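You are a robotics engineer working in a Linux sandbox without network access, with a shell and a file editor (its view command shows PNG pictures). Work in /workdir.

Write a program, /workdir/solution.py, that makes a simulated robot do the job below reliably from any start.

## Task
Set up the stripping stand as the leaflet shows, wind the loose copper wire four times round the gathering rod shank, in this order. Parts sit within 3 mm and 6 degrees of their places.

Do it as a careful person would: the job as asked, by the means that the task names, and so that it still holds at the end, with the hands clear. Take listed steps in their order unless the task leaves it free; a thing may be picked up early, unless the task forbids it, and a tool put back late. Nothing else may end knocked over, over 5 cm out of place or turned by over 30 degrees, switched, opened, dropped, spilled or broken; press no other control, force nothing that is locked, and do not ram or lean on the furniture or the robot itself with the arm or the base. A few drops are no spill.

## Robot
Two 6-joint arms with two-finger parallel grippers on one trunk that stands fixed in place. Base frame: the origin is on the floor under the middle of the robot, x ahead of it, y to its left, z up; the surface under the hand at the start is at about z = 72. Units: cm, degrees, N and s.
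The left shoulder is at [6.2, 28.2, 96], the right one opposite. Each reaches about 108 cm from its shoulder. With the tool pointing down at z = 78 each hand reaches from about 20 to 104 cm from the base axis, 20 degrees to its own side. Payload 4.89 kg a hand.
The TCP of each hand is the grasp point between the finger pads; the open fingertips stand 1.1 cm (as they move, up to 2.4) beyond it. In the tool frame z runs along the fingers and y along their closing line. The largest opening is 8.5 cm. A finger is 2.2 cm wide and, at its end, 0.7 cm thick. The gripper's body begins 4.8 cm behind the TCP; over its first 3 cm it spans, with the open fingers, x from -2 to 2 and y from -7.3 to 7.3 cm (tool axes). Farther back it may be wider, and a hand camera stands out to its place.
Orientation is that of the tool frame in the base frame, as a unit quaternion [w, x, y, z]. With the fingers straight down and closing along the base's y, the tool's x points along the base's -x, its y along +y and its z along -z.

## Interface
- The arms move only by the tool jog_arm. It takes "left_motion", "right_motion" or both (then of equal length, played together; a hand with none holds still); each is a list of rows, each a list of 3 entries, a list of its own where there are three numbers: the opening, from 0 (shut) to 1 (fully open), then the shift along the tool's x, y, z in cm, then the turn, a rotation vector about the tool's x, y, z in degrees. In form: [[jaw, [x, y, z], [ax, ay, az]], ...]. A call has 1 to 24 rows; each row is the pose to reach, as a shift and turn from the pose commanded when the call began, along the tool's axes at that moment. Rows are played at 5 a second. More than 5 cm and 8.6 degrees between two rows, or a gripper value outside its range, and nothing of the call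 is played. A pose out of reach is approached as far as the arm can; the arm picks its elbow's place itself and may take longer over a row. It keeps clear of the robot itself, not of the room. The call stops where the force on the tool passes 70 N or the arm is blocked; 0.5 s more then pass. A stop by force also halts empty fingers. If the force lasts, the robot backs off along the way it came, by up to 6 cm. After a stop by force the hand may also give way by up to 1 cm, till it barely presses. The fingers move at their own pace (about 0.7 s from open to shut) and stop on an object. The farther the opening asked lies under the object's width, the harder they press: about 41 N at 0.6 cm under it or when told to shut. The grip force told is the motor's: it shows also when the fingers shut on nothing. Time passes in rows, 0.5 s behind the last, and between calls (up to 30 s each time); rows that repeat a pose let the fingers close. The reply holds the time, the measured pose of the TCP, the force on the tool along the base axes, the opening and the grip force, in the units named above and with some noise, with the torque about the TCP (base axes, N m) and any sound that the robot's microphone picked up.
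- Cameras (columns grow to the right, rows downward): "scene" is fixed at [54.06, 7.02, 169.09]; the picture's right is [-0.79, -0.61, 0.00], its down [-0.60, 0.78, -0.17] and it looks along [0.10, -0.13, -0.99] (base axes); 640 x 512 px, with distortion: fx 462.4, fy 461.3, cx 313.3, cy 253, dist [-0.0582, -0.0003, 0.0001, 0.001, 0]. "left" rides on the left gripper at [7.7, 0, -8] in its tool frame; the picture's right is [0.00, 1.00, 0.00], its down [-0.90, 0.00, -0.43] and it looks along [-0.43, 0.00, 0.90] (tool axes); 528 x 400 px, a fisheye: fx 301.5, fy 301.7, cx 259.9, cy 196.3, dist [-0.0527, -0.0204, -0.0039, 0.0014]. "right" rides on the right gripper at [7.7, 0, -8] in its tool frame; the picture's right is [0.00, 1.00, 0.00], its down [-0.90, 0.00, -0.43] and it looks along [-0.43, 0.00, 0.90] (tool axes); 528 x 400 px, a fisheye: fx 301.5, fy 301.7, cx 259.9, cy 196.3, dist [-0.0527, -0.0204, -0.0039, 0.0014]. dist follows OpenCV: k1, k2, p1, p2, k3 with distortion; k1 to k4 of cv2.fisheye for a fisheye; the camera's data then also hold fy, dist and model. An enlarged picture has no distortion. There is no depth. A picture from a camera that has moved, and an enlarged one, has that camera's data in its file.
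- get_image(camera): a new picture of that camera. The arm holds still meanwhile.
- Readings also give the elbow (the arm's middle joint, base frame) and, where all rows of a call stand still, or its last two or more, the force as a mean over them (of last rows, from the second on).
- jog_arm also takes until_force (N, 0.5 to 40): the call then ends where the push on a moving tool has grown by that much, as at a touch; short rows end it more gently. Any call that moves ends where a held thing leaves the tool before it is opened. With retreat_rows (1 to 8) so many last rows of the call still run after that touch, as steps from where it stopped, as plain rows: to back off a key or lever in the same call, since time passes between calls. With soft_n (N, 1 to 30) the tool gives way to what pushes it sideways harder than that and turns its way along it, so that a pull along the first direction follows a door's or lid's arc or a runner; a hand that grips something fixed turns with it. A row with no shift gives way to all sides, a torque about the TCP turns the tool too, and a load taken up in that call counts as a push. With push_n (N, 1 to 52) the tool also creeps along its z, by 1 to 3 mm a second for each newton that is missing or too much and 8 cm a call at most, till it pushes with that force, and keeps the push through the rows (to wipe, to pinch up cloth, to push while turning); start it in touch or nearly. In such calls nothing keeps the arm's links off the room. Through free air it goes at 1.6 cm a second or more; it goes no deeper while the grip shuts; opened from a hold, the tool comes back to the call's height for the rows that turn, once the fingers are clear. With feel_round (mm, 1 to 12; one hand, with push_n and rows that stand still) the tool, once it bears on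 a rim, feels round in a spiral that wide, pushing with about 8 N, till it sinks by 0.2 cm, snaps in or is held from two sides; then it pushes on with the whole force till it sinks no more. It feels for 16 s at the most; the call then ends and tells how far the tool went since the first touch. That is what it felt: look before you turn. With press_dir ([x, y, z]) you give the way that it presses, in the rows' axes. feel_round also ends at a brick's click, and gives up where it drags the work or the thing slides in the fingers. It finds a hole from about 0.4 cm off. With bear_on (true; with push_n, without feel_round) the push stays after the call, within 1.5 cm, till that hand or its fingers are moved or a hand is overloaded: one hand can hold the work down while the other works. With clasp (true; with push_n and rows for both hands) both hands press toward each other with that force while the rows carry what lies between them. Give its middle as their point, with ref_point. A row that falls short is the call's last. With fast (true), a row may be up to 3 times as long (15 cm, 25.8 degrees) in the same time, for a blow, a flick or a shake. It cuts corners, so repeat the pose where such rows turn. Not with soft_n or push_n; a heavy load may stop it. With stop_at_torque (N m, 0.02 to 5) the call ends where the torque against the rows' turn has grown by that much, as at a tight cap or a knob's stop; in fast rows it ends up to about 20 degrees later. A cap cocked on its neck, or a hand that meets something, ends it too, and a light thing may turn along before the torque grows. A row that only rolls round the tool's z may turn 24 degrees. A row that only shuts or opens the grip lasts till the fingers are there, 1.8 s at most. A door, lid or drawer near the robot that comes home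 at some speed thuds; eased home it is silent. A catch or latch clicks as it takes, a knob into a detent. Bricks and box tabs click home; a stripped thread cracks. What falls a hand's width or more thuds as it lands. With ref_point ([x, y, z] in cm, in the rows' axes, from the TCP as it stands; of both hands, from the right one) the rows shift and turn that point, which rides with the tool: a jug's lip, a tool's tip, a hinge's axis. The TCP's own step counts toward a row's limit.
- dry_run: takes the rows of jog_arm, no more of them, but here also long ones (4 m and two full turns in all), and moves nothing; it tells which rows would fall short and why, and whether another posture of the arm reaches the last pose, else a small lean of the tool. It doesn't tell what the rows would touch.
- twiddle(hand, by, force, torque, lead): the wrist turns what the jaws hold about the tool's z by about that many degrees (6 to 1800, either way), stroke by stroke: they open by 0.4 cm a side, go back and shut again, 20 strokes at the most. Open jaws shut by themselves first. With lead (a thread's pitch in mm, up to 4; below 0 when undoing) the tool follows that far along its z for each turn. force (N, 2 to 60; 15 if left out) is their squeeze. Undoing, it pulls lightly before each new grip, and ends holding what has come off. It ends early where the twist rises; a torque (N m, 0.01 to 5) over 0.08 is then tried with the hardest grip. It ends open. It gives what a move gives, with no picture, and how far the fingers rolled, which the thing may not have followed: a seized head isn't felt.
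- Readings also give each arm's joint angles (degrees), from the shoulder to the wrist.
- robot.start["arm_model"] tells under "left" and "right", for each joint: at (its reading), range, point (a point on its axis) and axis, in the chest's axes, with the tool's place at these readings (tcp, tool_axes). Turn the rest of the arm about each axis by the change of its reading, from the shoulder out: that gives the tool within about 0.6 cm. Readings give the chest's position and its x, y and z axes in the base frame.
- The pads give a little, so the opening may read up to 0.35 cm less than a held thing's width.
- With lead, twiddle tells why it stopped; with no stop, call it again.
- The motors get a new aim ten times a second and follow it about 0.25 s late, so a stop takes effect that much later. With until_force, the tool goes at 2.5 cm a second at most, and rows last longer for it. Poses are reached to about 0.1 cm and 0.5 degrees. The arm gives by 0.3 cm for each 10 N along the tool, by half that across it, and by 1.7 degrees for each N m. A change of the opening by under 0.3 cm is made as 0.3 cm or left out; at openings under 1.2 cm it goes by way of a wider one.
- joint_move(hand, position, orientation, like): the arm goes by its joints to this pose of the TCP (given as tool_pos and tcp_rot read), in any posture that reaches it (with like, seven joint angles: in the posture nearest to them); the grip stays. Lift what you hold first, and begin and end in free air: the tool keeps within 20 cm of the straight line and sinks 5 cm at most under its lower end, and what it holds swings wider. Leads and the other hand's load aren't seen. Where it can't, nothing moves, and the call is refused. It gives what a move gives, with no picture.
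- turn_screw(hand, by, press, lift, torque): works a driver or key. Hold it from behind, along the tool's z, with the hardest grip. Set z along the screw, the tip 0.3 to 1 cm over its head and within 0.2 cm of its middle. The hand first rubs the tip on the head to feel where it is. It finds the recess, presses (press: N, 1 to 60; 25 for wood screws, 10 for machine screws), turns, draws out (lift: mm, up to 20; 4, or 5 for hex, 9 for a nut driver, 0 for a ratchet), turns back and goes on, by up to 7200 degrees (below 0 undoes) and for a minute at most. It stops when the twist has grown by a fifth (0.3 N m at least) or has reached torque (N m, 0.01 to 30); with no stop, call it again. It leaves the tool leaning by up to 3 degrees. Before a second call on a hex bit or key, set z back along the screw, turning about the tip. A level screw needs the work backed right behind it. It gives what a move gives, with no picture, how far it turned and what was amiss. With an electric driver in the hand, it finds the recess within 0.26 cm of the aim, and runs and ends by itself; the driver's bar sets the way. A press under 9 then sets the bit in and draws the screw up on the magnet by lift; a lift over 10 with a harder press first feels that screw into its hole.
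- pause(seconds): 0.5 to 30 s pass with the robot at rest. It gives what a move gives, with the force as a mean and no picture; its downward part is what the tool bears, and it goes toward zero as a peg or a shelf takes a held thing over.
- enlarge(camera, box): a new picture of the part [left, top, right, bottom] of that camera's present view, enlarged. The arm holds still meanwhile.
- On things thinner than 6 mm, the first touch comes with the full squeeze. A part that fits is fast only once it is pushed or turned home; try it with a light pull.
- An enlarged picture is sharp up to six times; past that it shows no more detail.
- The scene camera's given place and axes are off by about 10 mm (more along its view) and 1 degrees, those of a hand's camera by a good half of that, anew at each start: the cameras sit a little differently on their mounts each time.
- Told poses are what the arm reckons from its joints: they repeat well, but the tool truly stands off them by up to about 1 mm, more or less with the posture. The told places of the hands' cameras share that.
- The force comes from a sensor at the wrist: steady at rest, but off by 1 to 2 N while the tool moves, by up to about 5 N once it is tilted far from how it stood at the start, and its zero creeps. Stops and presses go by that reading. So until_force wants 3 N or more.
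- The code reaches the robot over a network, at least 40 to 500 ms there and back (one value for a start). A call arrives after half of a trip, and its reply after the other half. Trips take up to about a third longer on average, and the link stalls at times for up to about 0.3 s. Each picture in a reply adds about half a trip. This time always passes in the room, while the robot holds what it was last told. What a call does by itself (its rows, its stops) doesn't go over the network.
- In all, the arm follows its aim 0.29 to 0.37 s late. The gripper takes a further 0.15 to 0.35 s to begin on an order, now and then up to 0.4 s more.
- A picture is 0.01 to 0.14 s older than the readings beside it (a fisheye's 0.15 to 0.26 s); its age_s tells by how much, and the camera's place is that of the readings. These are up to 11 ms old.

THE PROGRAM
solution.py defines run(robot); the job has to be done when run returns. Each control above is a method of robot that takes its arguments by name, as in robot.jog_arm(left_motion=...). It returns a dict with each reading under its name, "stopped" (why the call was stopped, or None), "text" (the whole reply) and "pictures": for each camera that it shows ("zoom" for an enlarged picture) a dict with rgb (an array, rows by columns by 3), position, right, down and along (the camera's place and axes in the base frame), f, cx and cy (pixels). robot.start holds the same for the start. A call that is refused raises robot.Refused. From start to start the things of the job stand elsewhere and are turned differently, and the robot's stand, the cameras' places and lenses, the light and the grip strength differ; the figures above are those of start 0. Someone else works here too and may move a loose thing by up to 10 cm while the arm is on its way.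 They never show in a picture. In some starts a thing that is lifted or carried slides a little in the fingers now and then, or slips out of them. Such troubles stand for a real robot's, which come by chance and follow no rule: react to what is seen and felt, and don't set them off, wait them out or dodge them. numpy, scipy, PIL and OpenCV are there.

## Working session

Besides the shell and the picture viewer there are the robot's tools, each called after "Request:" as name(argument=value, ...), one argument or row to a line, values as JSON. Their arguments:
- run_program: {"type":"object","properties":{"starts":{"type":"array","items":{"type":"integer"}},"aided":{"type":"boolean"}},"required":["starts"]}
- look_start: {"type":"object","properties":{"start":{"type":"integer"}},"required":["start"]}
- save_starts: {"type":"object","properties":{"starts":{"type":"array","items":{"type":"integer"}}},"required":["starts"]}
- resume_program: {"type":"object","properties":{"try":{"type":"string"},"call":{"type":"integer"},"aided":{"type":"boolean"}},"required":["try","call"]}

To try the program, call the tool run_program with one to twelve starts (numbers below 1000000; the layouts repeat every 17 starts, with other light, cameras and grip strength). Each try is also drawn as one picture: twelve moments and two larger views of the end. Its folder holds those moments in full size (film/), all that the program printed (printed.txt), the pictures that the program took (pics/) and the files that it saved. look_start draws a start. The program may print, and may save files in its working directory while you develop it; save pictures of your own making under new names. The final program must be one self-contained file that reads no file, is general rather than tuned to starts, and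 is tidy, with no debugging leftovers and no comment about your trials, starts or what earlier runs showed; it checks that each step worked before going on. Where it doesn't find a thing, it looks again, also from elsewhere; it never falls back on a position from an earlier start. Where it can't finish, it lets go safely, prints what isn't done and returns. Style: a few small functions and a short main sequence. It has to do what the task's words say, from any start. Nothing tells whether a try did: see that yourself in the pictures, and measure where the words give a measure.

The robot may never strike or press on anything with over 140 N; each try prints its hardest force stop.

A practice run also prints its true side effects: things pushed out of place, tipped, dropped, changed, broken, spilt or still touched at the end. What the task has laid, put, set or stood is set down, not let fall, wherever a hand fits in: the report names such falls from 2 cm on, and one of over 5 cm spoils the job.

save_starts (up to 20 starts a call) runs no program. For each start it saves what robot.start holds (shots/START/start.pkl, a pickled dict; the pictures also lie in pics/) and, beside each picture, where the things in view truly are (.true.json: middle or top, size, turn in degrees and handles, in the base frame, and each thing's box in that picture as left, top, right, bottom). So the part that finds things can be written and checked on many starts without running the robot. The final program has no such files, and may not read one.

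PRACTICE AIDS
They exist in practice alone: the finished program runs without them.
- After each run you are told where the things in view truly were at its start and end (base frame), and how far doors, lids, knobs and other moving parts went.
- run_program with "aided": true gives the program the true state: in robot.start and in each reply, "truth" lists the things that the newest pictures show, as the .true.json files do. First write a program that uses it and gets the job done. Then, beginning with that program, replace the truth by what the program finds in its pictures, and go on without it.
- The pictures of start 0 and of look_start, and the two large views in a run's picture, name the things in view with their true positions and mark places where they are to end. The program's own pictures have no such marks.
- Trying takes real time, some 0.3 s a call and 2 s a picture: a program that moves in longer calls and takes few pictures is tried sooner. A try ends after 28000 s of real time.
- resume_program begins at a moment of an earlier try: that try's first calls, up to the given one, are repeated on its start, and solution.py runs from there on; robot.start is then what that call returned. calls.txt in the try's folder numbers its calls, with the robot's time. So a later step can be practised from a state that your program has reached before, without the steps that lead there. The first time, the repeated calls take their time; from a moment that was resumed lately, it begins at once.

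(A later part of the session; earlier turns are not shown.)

View /workdir/tmp/scenes0.png

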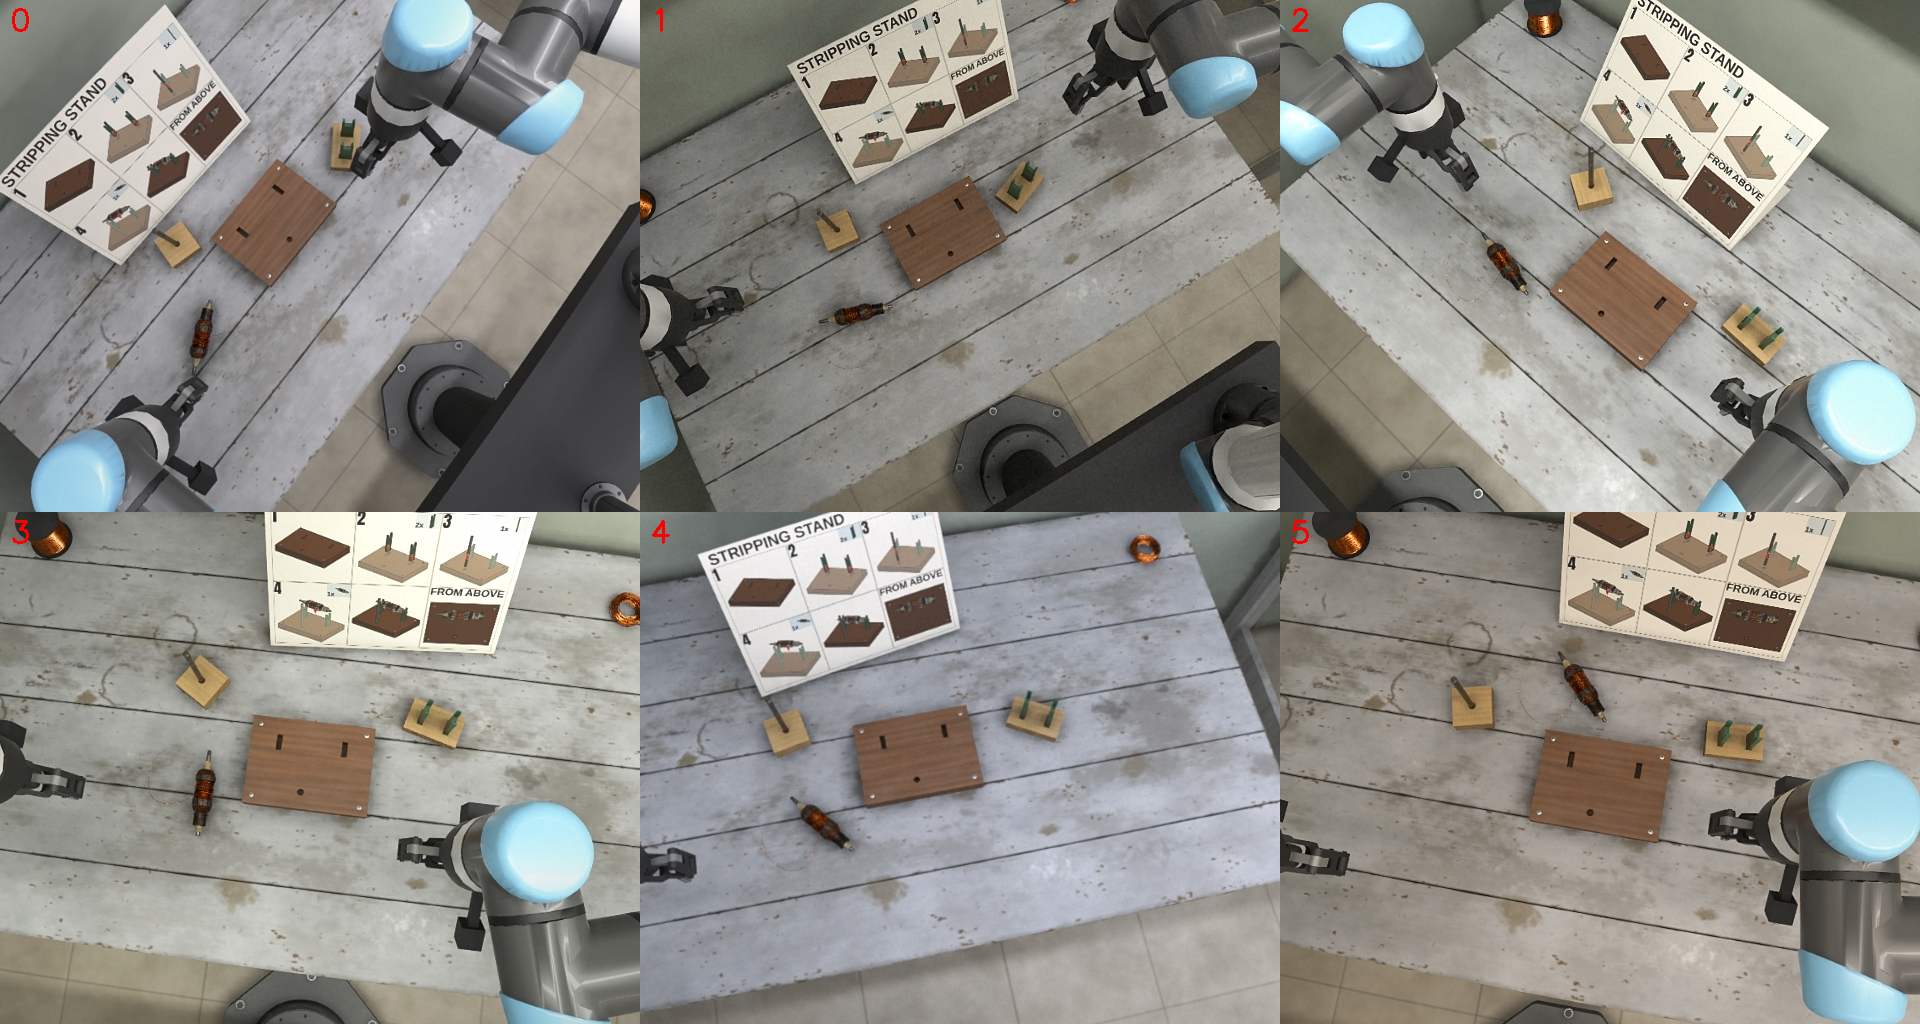

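View /workdir/tmp/scenes1.png

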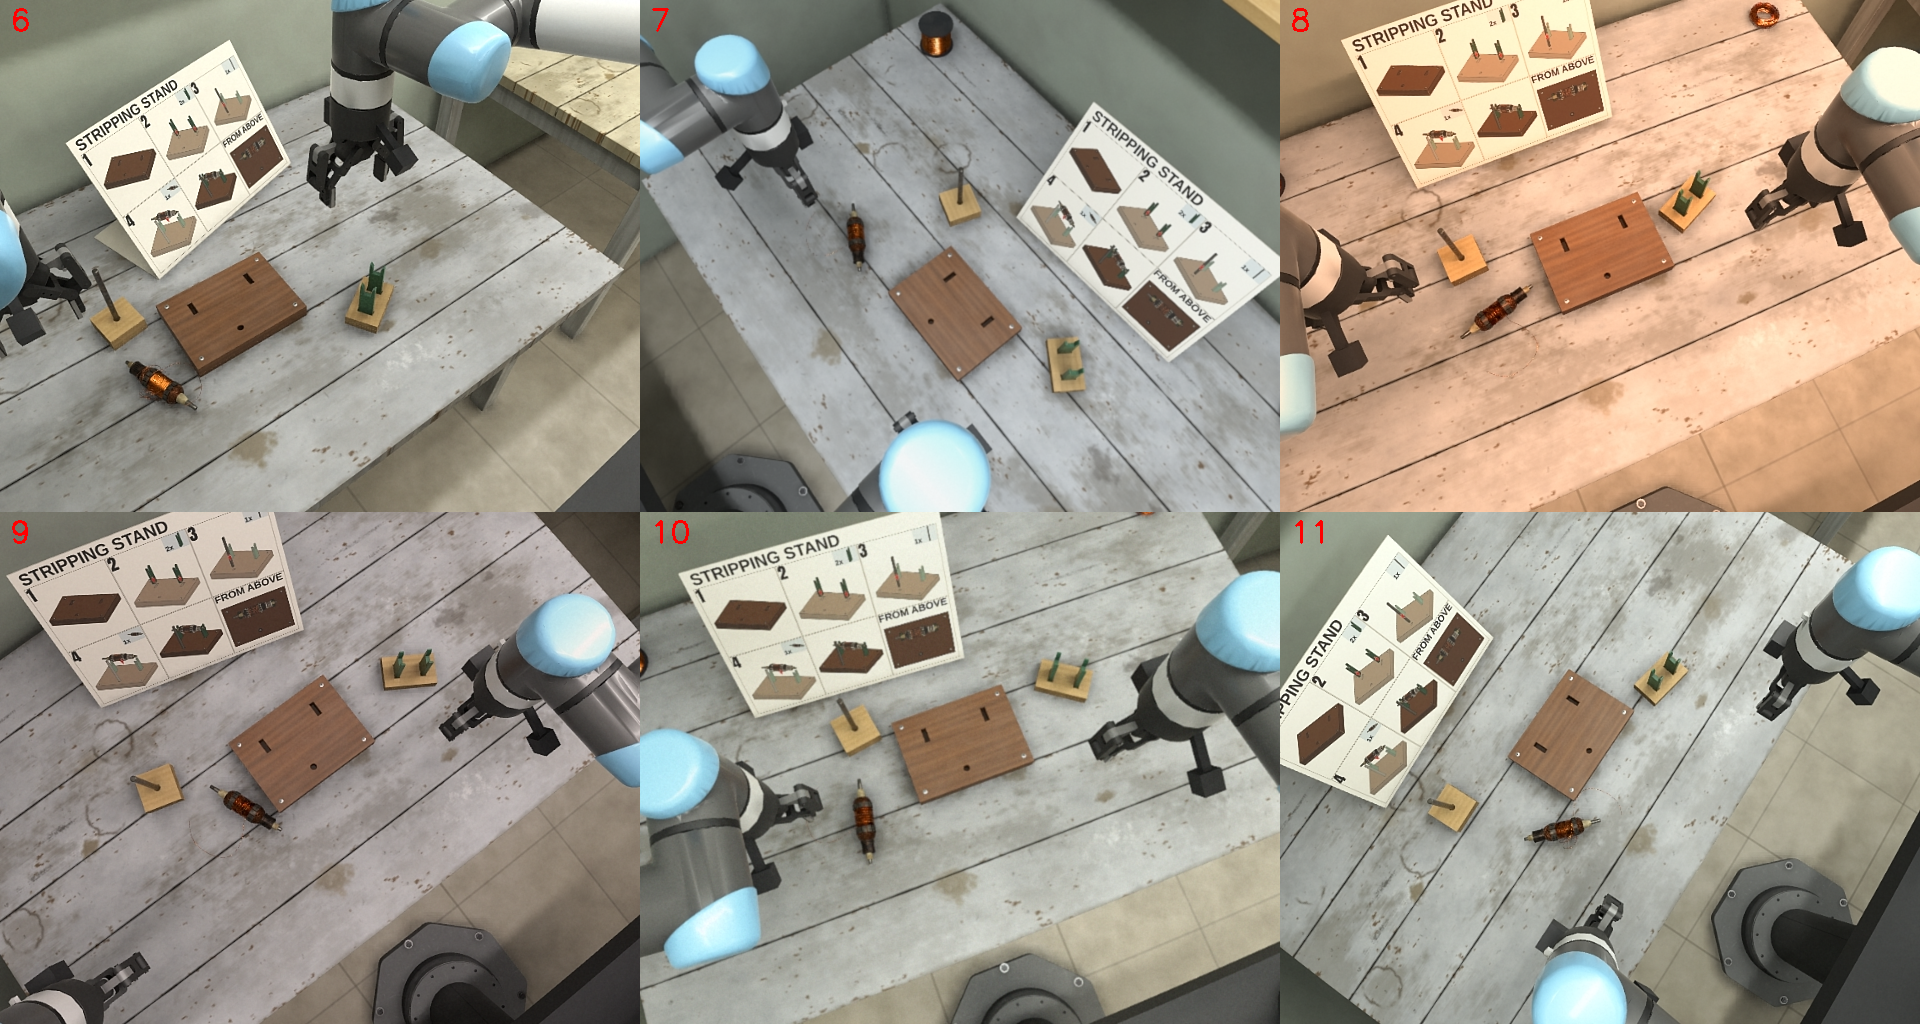

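View /workdir/tmp/scenes2.png

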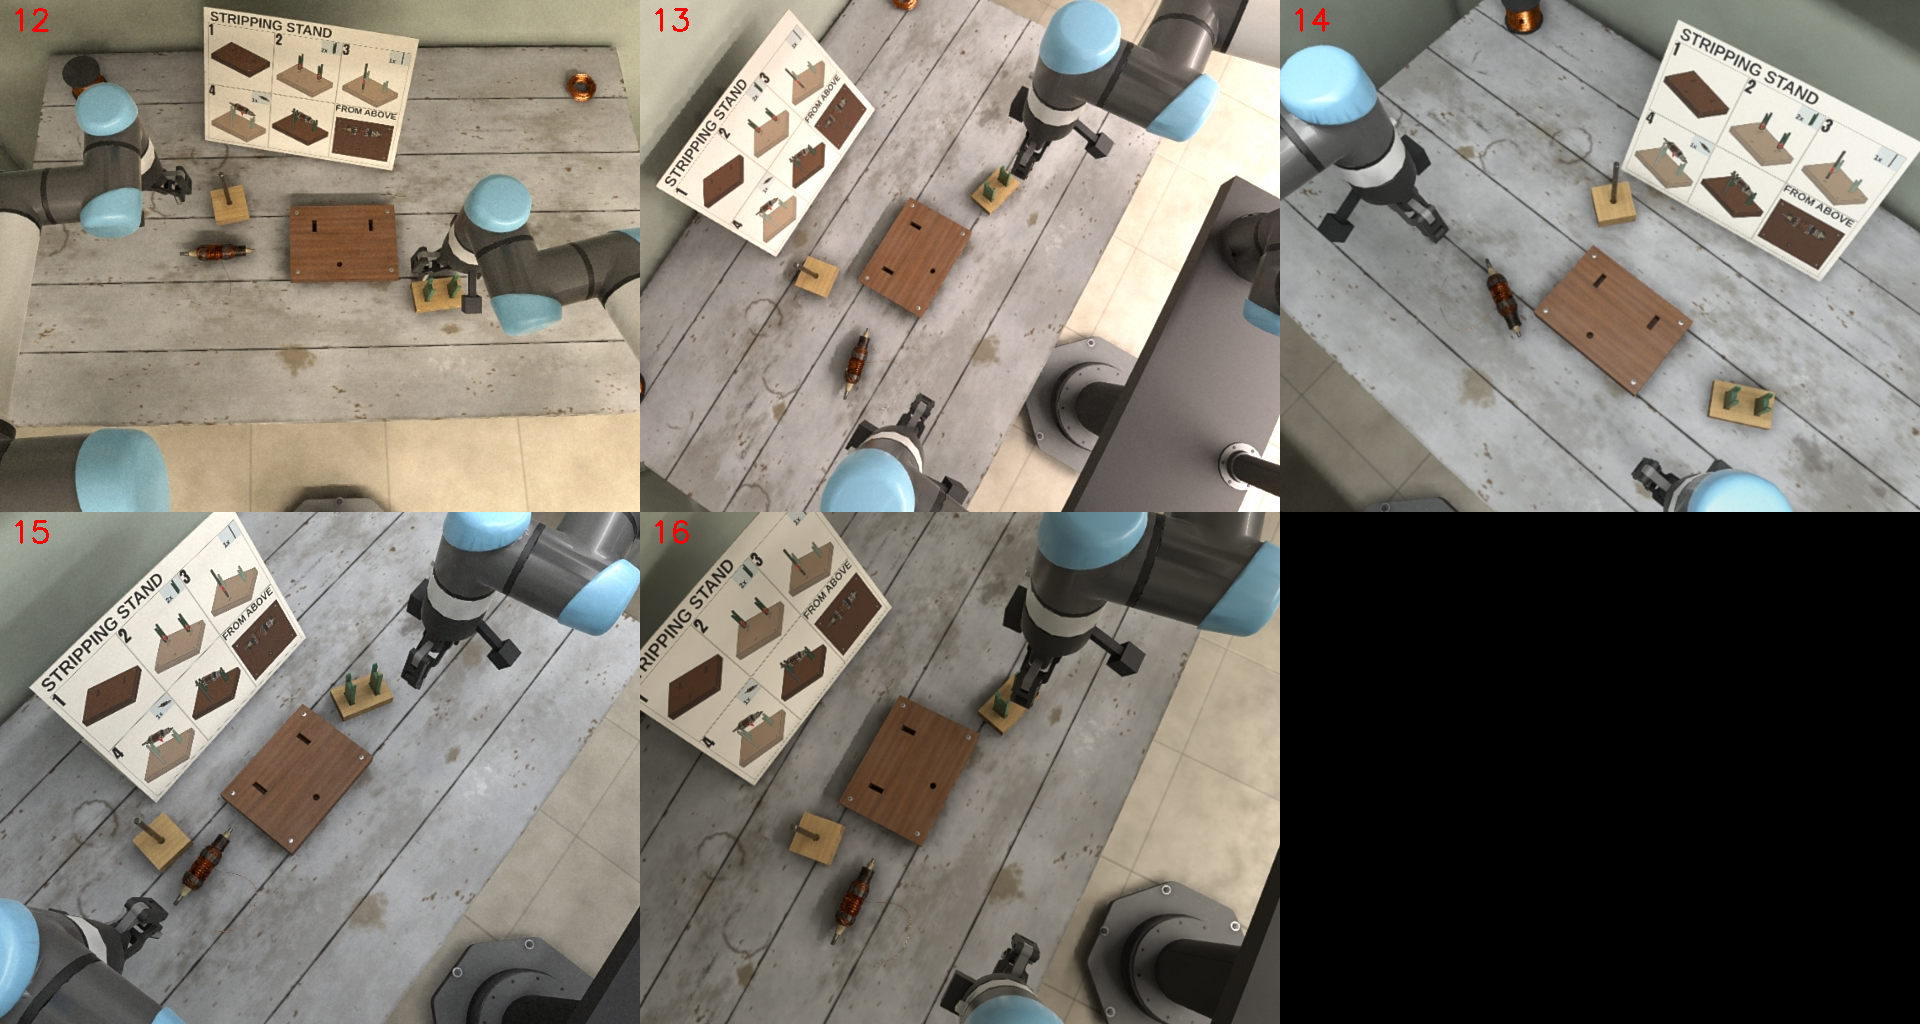

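```bash
cd /workdir; cat > solution.py <<'EOF'
import numpy as np, cv2, pickle
def run(robot):
    def z(name, cam, box):
        r = robot.enlarge(camera=cam, box=box)
        p = r['pictures']['zoom']
        print(name, p['rgb'].shape, {k: v for k, v in p.items() if k != 'rgb'})
        cv2.imwrite(name + '.png', p['rgb'][:, :, ::-1])
    print(robot.start.get('truth'))
    print([m for m in dir(robot) if not m.startswith('_')])
    z('leaf', 'scene', [195, 0, 425, 180])
    z('leaf4', 'scene', [200, 75, 300, 155])
    z('leaf5', 'scene', [260, 85, 360, 165])
    z('leaf6', 'scene', [315, 90, 415, 170])
    z('leaf23', 'scene', [270, 20, 420, 120])
    z('arm', 'scene', [160, 215, 280, 315])
    z('base', 'scene', [280, 190, 410, 295])
    z('rod', 'scene', [185, 160, 275, 232])
    z('forks', 'scene', [395, 255, 485, 327])
    z('larm', 'left', [130, 80, 330, 240])
EOF
```

```text
(no output)
```

Request:
run_program(
  starts=[12],
  aided=true,
)

```text
start 12: the program ran to its end; ended at 6 s after 10 calls; force stops 0; side effects: none; picture: runs/002_start12/film.png
truly, at the start (base frame, cm): stand fork middle [62.1, -16.3, 77.2], turned -83.0 degrees; stand fork middle [62.7, -21.3, 77.2], turned -83.0 degrees; gathering rod middle [83.0, 23.7, 80.5], turned -79.0 degrees; scorched armature middle [72.3, 26.0, 73.8], turned -88.0 degrees; loose copper wire middle [70.3, 26.6, 73.4]; gathering rod shank top [83.0, 23.7, 80.5], turned -86.0 degrees; slotted block middle [62.4, -18.8, 73.1], turned -83.0 degrees; rod block middle [83.0, 23.7, 73.4], turned -79.0 degrees; leaflet middle [104.6, 7.2, 85.3], turned -102.0 degrees
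truly, at the end (base frame, cm): stand fork middle [62.1, -16.3, 77.2], turned -83.0 degrees; stand fork middle [62.7, -21.3, 77.2], turned -83.0 degrees; gathering rod middle [83.0, 23.7, 80.5], turned -79.0 degrees; scorched armature middle [72.3, 26.0, 73.8], turned -88.0 degrees; loose copper wire middle [70.3, 26.6, 73.4]; gathering rod shank top [83.0, 23.7, 80.5], turned -86.0 degrees; slotted block middle [62.4, -18.8, 73.1], turned -83.0 degrees; rod block middle [83.0, 23.7, 73.4], turned -79.0 degrees; leaflet middle [104.6, 7.2, 85.3], turned -102.0 degrees
08]), 'right': array([-0.0171, -0.9999,  0.    ]), 'down': array([-0.9403,  0.0161, -0.34  ]), 'along': array([ 0.34  , -0.0058, -0.9404]), 'f': 1803.5, 'cx': 329.5, 'cy': 709.7, 'age_s': 0.093}
leaf4 (512, 640, 3) {'position': array([ 27.23,   7.8 , 200.08]), 'right': array([-0.0171, -0.9999,  0.    ]), 'down': array([-0.9403,  0.0161, -0.34  ]), 'along': array([ 0.34  , -0.0058, -0.9404]), 'f': 4128.1, 'cx': 721.3, 'cy': 1131.6, 'age_s': 0.103}
leaf5 (512, 640, 3) {'position': array([ 27.23,   7.8 , 200.08]), 'right': array([-0.0171, -0.9999,  0.    ]), 'down': array([-0.9403,  0.0161, -0.34  ]), 'along': array([ 0.34  , -0.0058, -0.9404]), 'f': 4149.6, 'cx': 341.3, 'cy': 1071.3, 'age_s': 0.068}
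leaf6 (512, 640, 3) {'position': array([ 27.23,   7.8 , 200.08]), 'right': array([-0.0171, -0.9999,  0.    ]), 'down': array([-0.9403,  0.0161, -0.34  ]), 'along': array([ 0.34  , -0.0058, -0.9404]), 'f': 4145.3, 'cx': -8.6, 'cy': 1038.8, 'age_s': 0.052}
leaf23 (512, 640, 3) {'position': array([ 27.23,   7.8 , 200.08]), 'right': array([-0.0171, -0.9999,  0.    ]), 'down': array([-0.9403,  0.0161, -0.34  ]), 'along': array([ 0.34  , -0.0058, -0.9404]), 'f': 2772.6, 'cx': 184.9, 'cy': 1037.2, 'age_s': 0.043}
arm (512, 640, 3) {'position': array([ 27.23,   7.8 , 200.08]), 'right': array([-0.0171, -0.9999,  0.    ]), 'down': array([-0.9403,  0.0161, -0.34  ]), 'along': array([ 0.34  , -0.0058, -0.9404]), 'f': 3333.5, 'cx': 796.3, 'cy': 194.4, 'age_s': 0.097}
base (512, 640, 3) {'position': array([ 27.23,   7.8 , 200.08]), 'right': array([-0.0171, -0.9999,  0.    ]), 'down': array([-0.9403,  0.0161, -0.34  ]), 'along': array([ 0.34  , -0.0058, -0.9404]), 'f': 3181.8, 'cx': 165.7, 'cy': 307.0, 'age_s': 0.061}
rod (512, 640, 3) {'position': array([ 27.23,   7.8 , 200.08]), 'right': array([-0.0171, -0.9999,  0.    ]), 'down': array([-0.9403,  0.0161, -0.34  ]), 'along': array([ 0.34  , -0.0058, -0.9404]), 'f': 4626.7, 'cx': 910.1, 'cy': 660.5, 'age_s': 0.052}
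forks (512, 640, 3) {'position': array([ 27.23,   7.8 , 200.08]), 'right': array([-0.0171, -0.9999,  0.    ]), 'down': array([-0.9403,  0.0161, -0.34  ]), 'along': array([ 0.34  , -0.0058, -0.9404]), 'f': 4626.7, 'cx': -577.5, 'cy': -14.3, 'age_s': 0.063}
larm (528, 528, 3) {'position': array([ 65.53,  33.71, 106.95]), 'right': array([ 1.3e-03,  1.0e+00, -8.0e-04]), 'down': array([ 9.024e-01, -9.000e-04,  4.309e-01]), 'along': array([ 0.4309, -0.0013, -0.9024]), 'f': 701.3, 'cx': 350.2, 'cy': 365.1, 'age_s': 0.207}
```

```bash
cd /workdir; ls -R runs/002_start12; cd runs/002_start12; head -c 3000 printed.txt; cat calls.txt; python3 -c "
import cv2,numpy as np
r=lambda n:cv2.imread(n+'.png')
cv2.imwrite('/workdir/tmp/a.png',np.vstack([np.hstack([r('leaf'),r('leaf23'),r('leaf4')]),np.hstack([r('leaf5'),r('leaf6'),r('arm')])]))
l=np.zeros((512,640,3),np.uint8); l[:, :528]=r('larm')[:512]
cv2.imwrite('/workdir/tmp/b.png',np.vstack([np.hstack([r('base'),r('rod')]),np.hstack([r('forks'),l])]))
"
```

```text
runs/002_start12:
arm.png
base.png
calls.txt
film
film.png
forks.png
larm.png
leaf.png
leaf23.png
leaf4.png
leaf5.png
leaf6.png
pics
printed.txt
rod.png
solution.py

runs/002_start12/film:
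00_0s.png
01_0s.png
02_0s.png
03_5s.png
04_5s.png
05_5s.png
06_5s.png
07_5s.png
08_5s.png
09_6s.png
10_6s.png
11_6s.png

runs/002_start12/pics:
000_left.json
000_left.png
000_right.json
000_right.png
000_scene.json
000_scene.png
001_zoom.json
001_zoom.png
002_zoom.json
002_zoom.png
003_zoom.json
003_zoom.png
004_zoom.json
004_zoom.png
005_zoom.json
005_zoom.png
006_zoom.json
006_zoom.png
007_zoom.json
007_zoom.png
008_zoom.json
008_zoom.png
009_zoom.json
009_zoom.png
011_zoom.json
011_zoom.png
[{'name': 'stand fork', 'centre': [62.1, -16.3, 77.2], 'size': [0.8, 2.6, 8.4], 'yaw': -83.0, 'tilt': 0, 'foot_top_z': [73.0, 81.4]}, {'name': 'stand fork', 'centre': [62.7, -21.3, 77.2], 'size': [0.8, 2.6, 8.4], 'yaw': -83.0, 'tilt': 0, 'foot_top_z': [73.0, 81.4]}, {'name': 'gathering rod', 'centre': [83.0, 23.7, 80.5], 'size': [1.0, 1.0, 15.5], 'yaw': -79.0, 'tilt': 0, 'foot_top_z': [72.8, 88.3]}, {'name': 'scorched armature', 'centre': [72.3, 26.0, 73.8], 'size': [15.5, 3.6, 3.6], 'yaw': -88.0, 'tilt': 0, 'foot_top_z': [72.0, 75.6]}, {'name': 'loose copper wire', 'centre': [70.3, 26.6, 73.4], 'corners': [[73.9, 27.8, 73.5], [64.6, 33.3, 73.9], [61.8, 26.0, 72.0], [73.9, 25.4, 73.2]], 'top_z': 75.5}, {'name': 'gathering rod shank', 'top': [83.0, 23.7, 80.5], 'size': [11.4, 1.0], 'yaw': -86.0}, {'name': 'slotted block', 'centre': [62.4, -18.8, 73.1], 'size': [10.0, 6.0, 2.2], 'yaw': -83.0, 'tilt': 0, 'foot_top_z': [72.0, 74.2]}, {'name': 'rod block', 'centre': [83.0, 23.7, 73.4], 'size': [7.0, 7.0, 2.8], 'yaw': -79.0, 'tilt': 0, 'foot_top_z': [72.0, 74.8]}, {'name': 'leaflet', 'centre': [104.6, 7.2, 85.3], 'size': [42.0, 19.3, 26.5], 'yaw': -102.0, 'tilt': 0, 'foot_top_z': [72.0, 98.5]}]
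['Refused', 'start']
leaf (512, 640, 3) {'position': array([ 27.23,   7.8 , 200.08]), 'right': array([-0.0171, -0.9999,  0.    ]), 'down': array([-0.9403,  0.0161, -0.34  ]), 'along': array([ 0.34  , -0.0058, -0.9404]), 'f': 1803.5, 'cx': 329.5, 'cy': 709.7, 'age_s': 0.093}
leaf4 (512, 640, 3) {'position': array([ 27.23,   7.8 , 200.08]), 'right': array([-0.0171, -0.9999,  0.    ]), 'down': array([-0.9403,  0.0161, -0.34  ]), 'along': array([ 0.34  , -0.0058, -0.9404]), 'f': 4128.1, 'cx': 721.3, 'cy': 1131.6, 'age_s': 0.103}
leaf5 (512, 640, 3) {'position': array([ 27.23,   7.8 , 200.08]), 'right': array([-0.0171, -0.9999,  0.    ]), 'down': array([-0.9403,  0.0161, -0.34  ]), 'along': array([ 0.34  , -0.0058, -0.9404]), 'f': 4149.6, 'cx': 341.3, 'cy': 1071.3, 'age_s': 0.068}
leaf6 (512, 640, 3) {'position': array([ 27.23,   7.8 , 200.08]), 'right': array([-0.0171, -0.9999,  0.    ]), 'down': array([-0.9403,  0.0161, -0.34  ]), 'along': array([ 0.34  , -0.0058, -0.9404]), 'f': 4145.3, 'cx': -8.6, 'cy': 1038.8, 'age_s': 0.052}
leaf23 (512, 640, 3) {'position': array([ 27.23,   7.8 , 200.08]), 'right': array([-0.0171, -0.9999,  0.    ]), 'down': array([-0.9403,  0.0161, -0.34  ]), 'along': array([ 0.34  , -0.0058, -0.9404]), 'f': 2772.6, 'cx': 184.9, 'cy': 1037.2, 'age_s': 0.043}
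arm (512, 640, 3) {'position': array([ 27.23,   7.8 , 200.08]), 'right': array([-0.0171, -0.9999,  0.    ]), 'down': array([-0.9403,  0.0161, -0.34  ]), 'along': array([ 0.34  , -0.0058, -0.9404]), 'f': 3333.5, 'cx': 796.3, 'cy': 194.4, 'age_s': 0.097}
base (512, 640, 3) {'position': array([ 27.23,   7.8 , 200.08]), 'right': array([-0.0171, -0.9999,  0.    ]), 'down': array([-0.9403,  0.0161, -0.34  ]), 'along': array([ 0.34  , -0.0058, -0.9404]), 'f': 3181.8, 'cx': 165.7, 'cy': 307.0, 'a1 0.3 s enlarge
2 0.9 s enlarge
3 1.5 s enlarge
4 2.2 s enlarge
5 2.8 s enlarge
6 3.5 s enlarge
7 4.1 s enlarge
8 4.7 s enlarge
9 5.3 s enlarge
10 5.9 s enlarge
```

View /workdir/tmp/a.png

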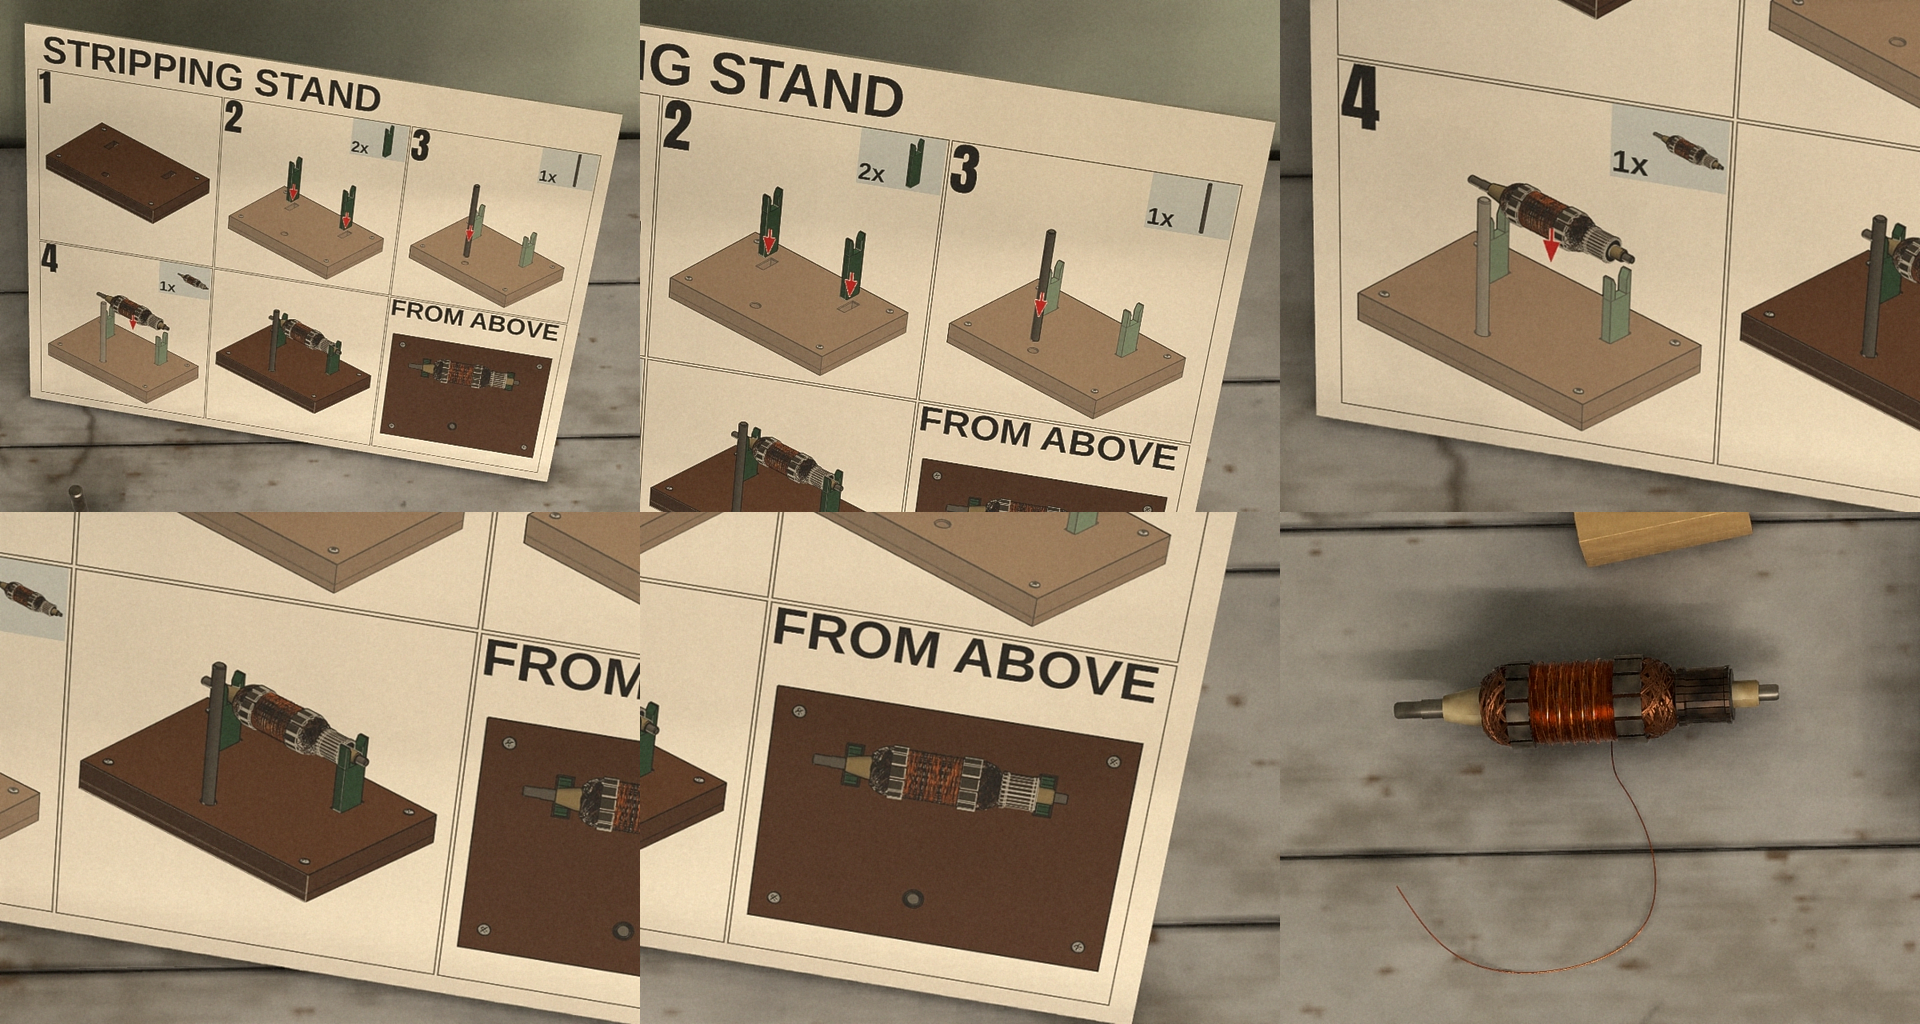

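View /workdir/tmp/b.png

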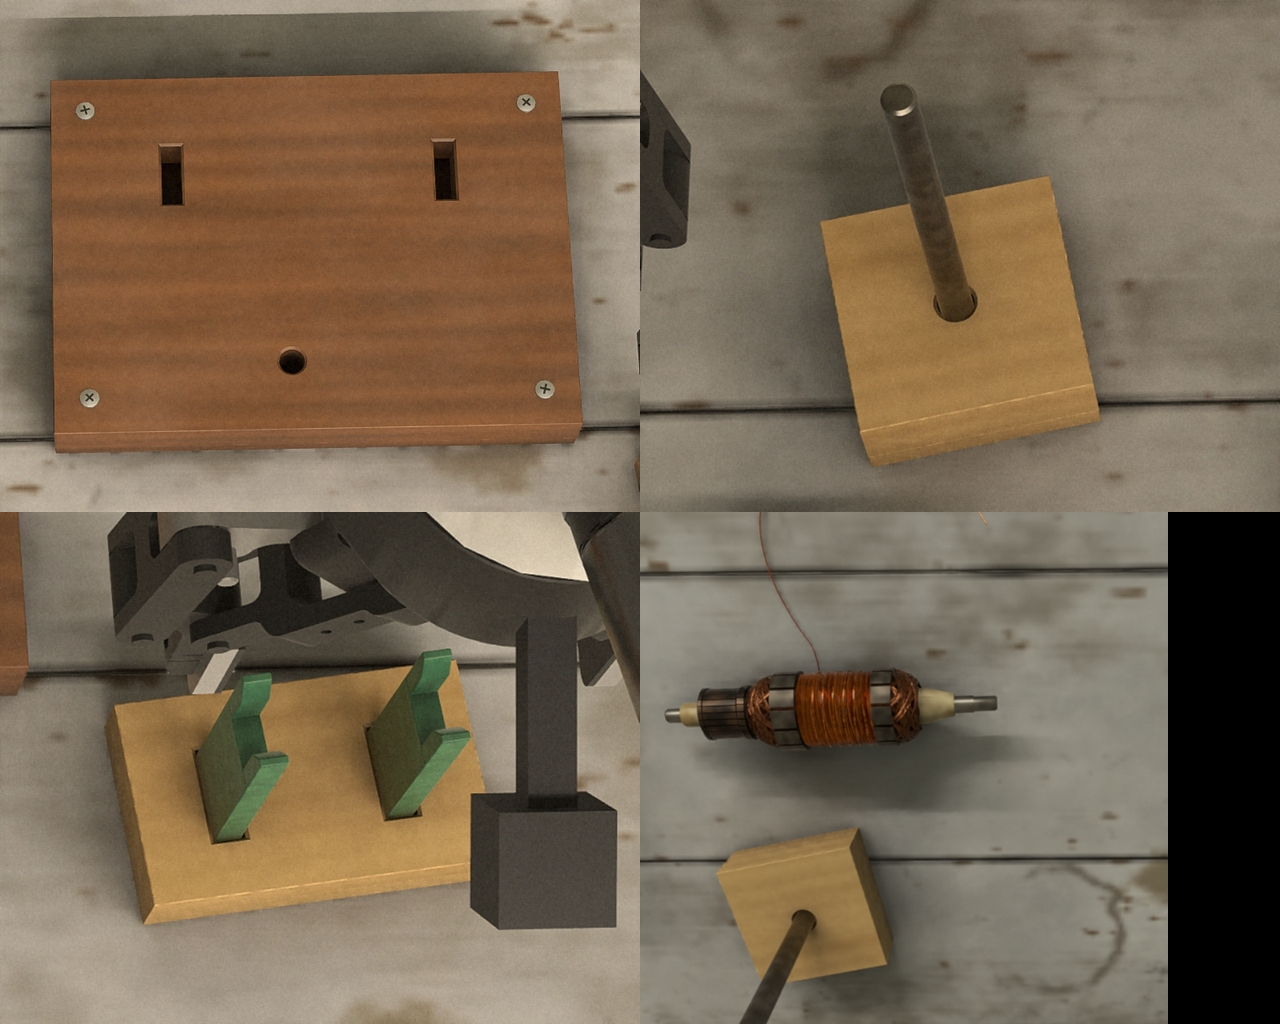

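View /workdir/runs/002_start12/film.png

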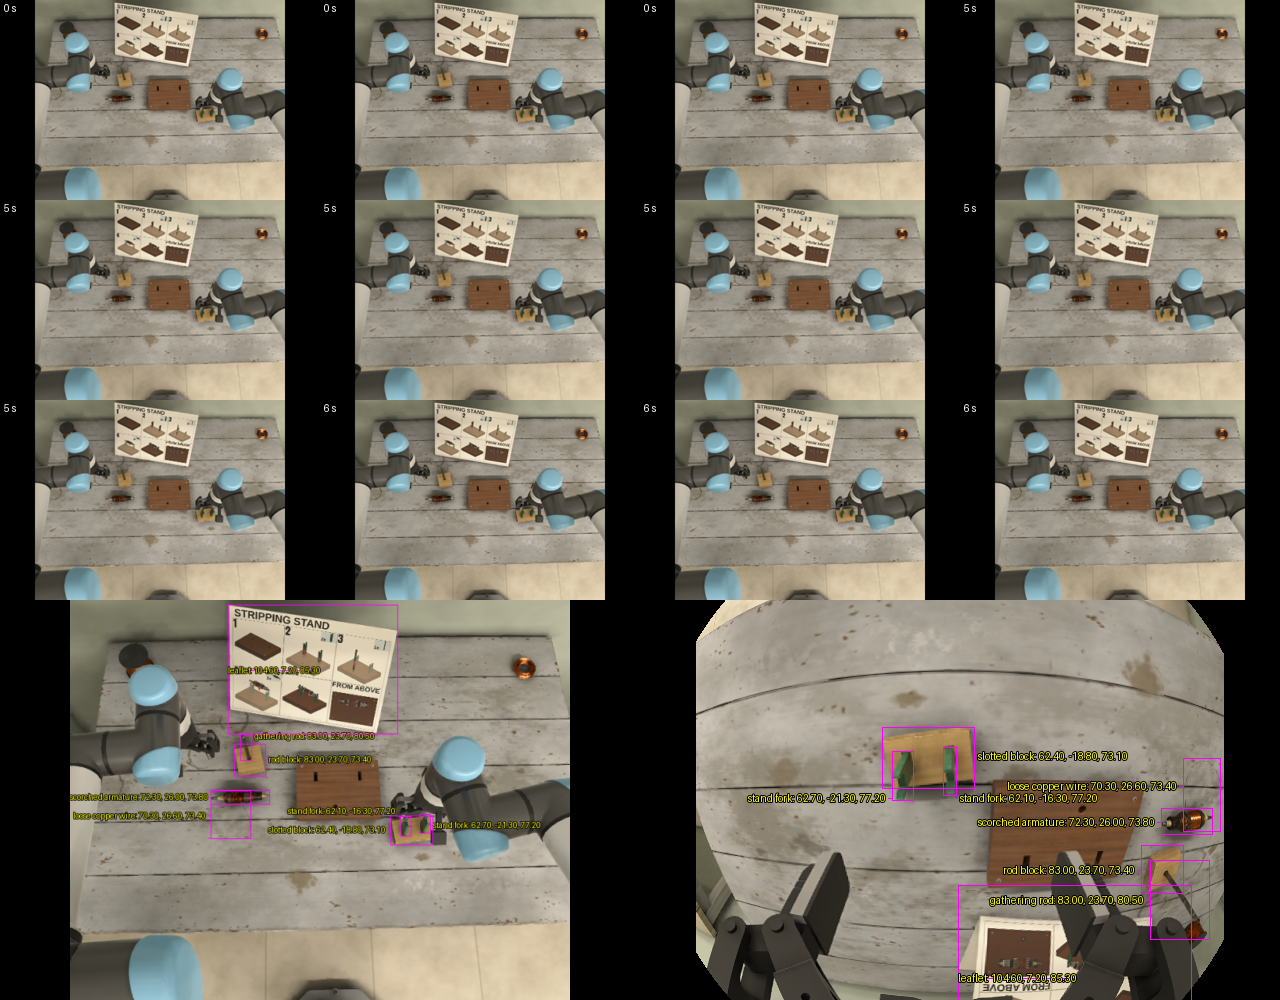

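```bash
cd /workdir; cat > lib0.py <<'EOF'
import numpy as np, cv2, pickle, time
from scipy.spatial.transform import Rotation as Rot

DOWN = np.diag([-1.0, 1.0, -1.0])

def rz(deg):
    return Rot.from_euler('z', deg, degrees=True).as_matrix()

def down(yaw=0.0, pitch=0.0):
    return rz(yaw) @ Rot.from_euler('y', pitch, degrees=True).as_matrix() @ DOWN

class Bot:
    def __init__(s, robot):
        s.r = robot
        s.last = robot.start
        s.jaw = {h: min(1.0, robot.start[h + '_opening'] / 8.5) for h in ('left', 'right')}
        s.log = []
    def call(s, name, **k):
        s.last = getattr(s.r, name)(**k)
        return s.last
    def pose(s, h):
        w, x, y, z = s.last[h + '_tcp_rot']
        return np.array(s.last[h + '_tool_pos'], float), Rot.from_quat([x, y, z, w]).as_matrix()
    def path(s, h, pts, step=4.0, turn=8.0):
        p0, R0 = s.pose(h)
        out = []
        for p, R in pts:
            p = np.array(p, float)
            R = R0 if R is None else R
            rv = Rot.from_matrix(R0.T @ R).as_rotvec()
            n = max(1, int(np.ceil(max(np.linalg.norm(p - p0) / step, np.degrees(np.linalg.norm(rv)) / turn))))
            out += [(p0 + (p - p0) * i / n, R0 @ Rot.from_rotvec(rv * i / n).as_matrix()) for i in range(1, n + 1)]
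            p0, R0 = p, R
        return out
    def rows(s, h, poses):
        p0, R0 = s.pose(h)
        return [[s.jaw[h], (R0.T @ (p - p0)).tolist(), Rot.from_matrix(R0.T @ R).as_rotvec(degrees=True).tolist()] for p, R in poses]
    def go(s, h, p, R=None, step=4.0, **k):
        return s.follow(h, s.path(h, [(p, R)], step), **k)
    def follow(s, h, poses, **k):
        for i in range(0, len(poses), 20):
            r = s.call('jog_arm', **{h + '_motion': s.rows(h, poses[i:i + 20])}, **k)
            if r['stopped']:
                break
        return r
    def grip(s, h, cm):
        s.jaw[h] = min(1, max(0, cm / 8.5))
        return s.call('jog_arm', **{h + '_motion': [[s.jaw[h], [0, 0, 0], [0, 0, 0]]]})
    def snap(s, name, cam, box=None):
        r = s.call('get_image', camera=cam) if box is None else s.call('enlarge', camera=cam, box=[int(round(b)) for b in box])
        p = dict(r['pictures'][cam if box is None else 'zoom'])
        p['cam'] = cam
        p['state'] = {k: v for k, v in r.items() if k not in ('pictures', 'text', 'arm_model')}
        cv2.imwrite(name + '.png', p['rgb'][:, :, ::-1])
        pickle.dump(p, open(name + '.pkl', 'wb'))
        return p

def project(pic, P):
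    d = np.atleast_2d(P) - pic['position']
    x, y, z = d @ pic['right'], d @ pic['down'], d @ pic['along']
    a, b = x / z, y / z
    r = np.hypot(a, b) + 1e-12
    k = pic.get('dist')
    if pic.get('model') == 'fisheye':
        t = np.arctan(r)
        s = t * (1 + k[0] * t**2 + k[1] * t**4 + k[2] * t**6 + k[3] * t**8) / r
    elif k is not None:
        s = 1 + k[0] * r**2 + k[1] * r**4
    else:
        s = 1
    return np.stack([pic['f'] * a * s + pic['cx'], pic.get('fy', pic['f']) * b * s + pic['cy']], -1)

def rays(pic, uv):
    uv = np.atleast_2d(uv).astype(float)
    a, b = (uv[:, 0] - pic['cx']) / pic['f'], (uv[:, 1] - pic['cy']) / pic.get('fy', pic['f'])
    rd = np.hypot(a, b) + 1e-12
    k = pic.get('dist')
    s = 1
    if pic.get('model') == 'fisheye':
        t = rd.copy()
        for _ in range(12):
            t = rd / (1 + k[0] * t**2 + k[1] * t**4 + k[2] * t**6 + k[3] * t**8)
        s = np.tan(t) / rd
    elif k is not None:
        r = rd.copy()
        for _ in range(8):
            r = rd / (1 + k[0] * r**2 + k[1] * r**4)
        s = r / rd
    d = np.outer(a * s, pic['right']) + np.outer(b * s, pic['down']) + pic['along']
    return d / np.linalg.norm(d, axis=1, keepdims=True)

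def on_plane(pic, uv, z):
    d = rays(pic, uv)
    return pic['position'] + d * ((z - pic['position'][2]) / d[:, 2])[:, None]

CAM_AT = np.array([7.7, 0, -8.0])
CAM_AXIS = np.array([-0.43, 0, 0.903])
def eye_pose(target, dist, R):
    return np.array(target) - R @ (CAM_AT + CAM_AXIS * dist)
EOF
cat > exp.py <<'EOF'
def run(robot):
    b = Bot(robot)
    t = time.time()
    sc = robot.start['pictures']['scene']
    c = on_plane(sc, [[343, 242]], 74.4)[0]
    print('board', c)
    r = b.go('right', eye_pose(c, 28, down(0)), down(0))
    print(r['text'], r['pictures'].keys(), time.time() - t)
    print(eye_pose(c, 28, down(0)))
    b.snap('r0', 'right'); print(time.time() - t)
    b.snap('r0z', 'right', [110, 46, 410, 346]); print(time.time() - t)
    for i, (yaw, pitch, d) in enumerate([(70, 0, 28), (-70, 0, 28), (0, 25, 24), (0, -10, 36)]):
        R = down(yaw, pitch)
        r = b.go('right', eye_pose(c, d, R), R)
        print(eye_pose(c, d, R), r['right_tool_pos'], r['right_tcp_rot'], r['right_joint angles'], r['time_s'], r['stopped'], time.time() - t)
        b.snap(f'r{i+1}z', 'right', [110, 46, 410, 346])
        print(b.last['right_tool_pos'], b.last['right_tcp_rot'], b.last['time_s'], time.time() - t)
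    r = b.grip('right', 0)
    print(r['text'])
    b.snap('rclosed', 'right')
    b.snap('rclosedz', 'right', [160, 180, 360, 380])
    r = b.grip('right', 3)
    b.snap('r3', 'right')
EOF
cat lib0.py exp.py > solution.py
```

```text
(no output)
```

Request:
run_program(
  starts=[12],
)

```text
start 12: the program crashed; ended at 4 s after 3 calls; force stops 0; side effects: none; picture: runs/003_start12/film.png
truly, at the start (base frame, cm): stand fork middle [62.1, -16.3, 77.2], turned -83.0 degrees; stand fork middle [62.7, -21.3, 77.2], turned -83.0 degrees; gathering rod middle [83.0, 23.7, 80.5], turned -79.0 degrees; scorched armature middle [72.3, 26.0, 73.8], turned -88.0 degrees; loose copper wire middle [70.3, 26.6, 73.4]; gathering rod shank top [83.0, 23.7, 80.5], turned -86.0 degrees; slotted block middle [62.4, -18.8, 73.1], turned -83.0 degrees; rod block middle [83.0, 23.7, 73.4], turned -79.0 degrees; leaflet middle [104.6, 7.2, 85.3], turned -102.0 degrees
truly, at the end (base frame, cm): stand fork middle [62.1, -16.3, 77.2], turned -83.0 degrees; stand fork middle [62.7, -21.3, 77.2], turned -83.0 degrees; gathering rod middle [83.0, 23.7, 80.5], turned -79.0 degrees; scorched armature middle [72.3, 26.0, 73.8], turned -88.0 degrees; loose copper wire middle [70.3, 26.6, 73.4]; gathering rod shank top [83.0, 23.7, 80.5], turned -86.0 degrees; slotted block middle [62.4, -18.8, 73.1], turned -83.0 degrees; rod block middle [83.0, 23.7, 73.4], turned -79.0 degrees; leaflet middle [104.6, 7.2, 85.3], turned -102.0 degrees
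board [74.97155823  0.88826337 74.4       ]
time_s: 2.2
left_tool_pos: [73.27, 33.8, 98.99]
left_tcp_rot: [0.0, 0.0, 1.0, 0.0]
left_wrist_force: [0.0, -0.1, 0.6]
left_ft_torque: [0.06, -0.02, -0.01]
left_opening: 8.51
left_grip_force: 0.1
left_joint angles: [-4.5, 26.2, 0.0, 80.0, 106.2, 90.0, -4.5]
left_elbow: [24.7, 42.8, 134.11]
right_tool_pos: [70.6, 1.03, 91.68]
right_tcp_rot: [-0.002, 0.0, 1.0, -0.001]
right_wrist_force: [0.6, -0.9, 0.0]
right_ft_torque: [0.14, 0.08, 0.01]
right_opening: 8.51
right_grip_force: 0.0
right_joint angles: [23.7, 42.9, 0.0, 63.7, 106.4, 90.0, 23.7]
right_elbow: [32.2, -29.71, 127.1]
right joints allow a turn about the tool's z of: [150.0, -190.0]
chest position: [0.01, 0.03, 96.0]
chest axes: [[1.0, 0.0001, -0.0001], [-0.0001, 1.0, 0.0], [0.0001, 0.0, 1.0]] dict_keys([]) 1.14632248878479
[70.63155823  0.88826337 91.684     ]
2.0740859508514404
2.9682562351226807
Traceback (most recent call last):
  File "solution.py", line 113, in run
    r = b.go('right', eye_pose(c, d, R), R)
  File "solution.py", line 39, in go
    return s.follow(h, s.path(h, [(p, R)], step), **k)
                       ~~~~~~^^^^^^^^^^^^^^^^^^^
  File "solution.py", line 25, in path
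    p0, R0 = s.pose(h)
             ~~~~~~^^^
  File "solution.py", line 22, in pose
    w, x, y, z = s.last[h + '_tcp_rot']
                 ~~~~~~^^^^^^^^^^^^^^^^
KeyError: 'right_tcp_rot'
```

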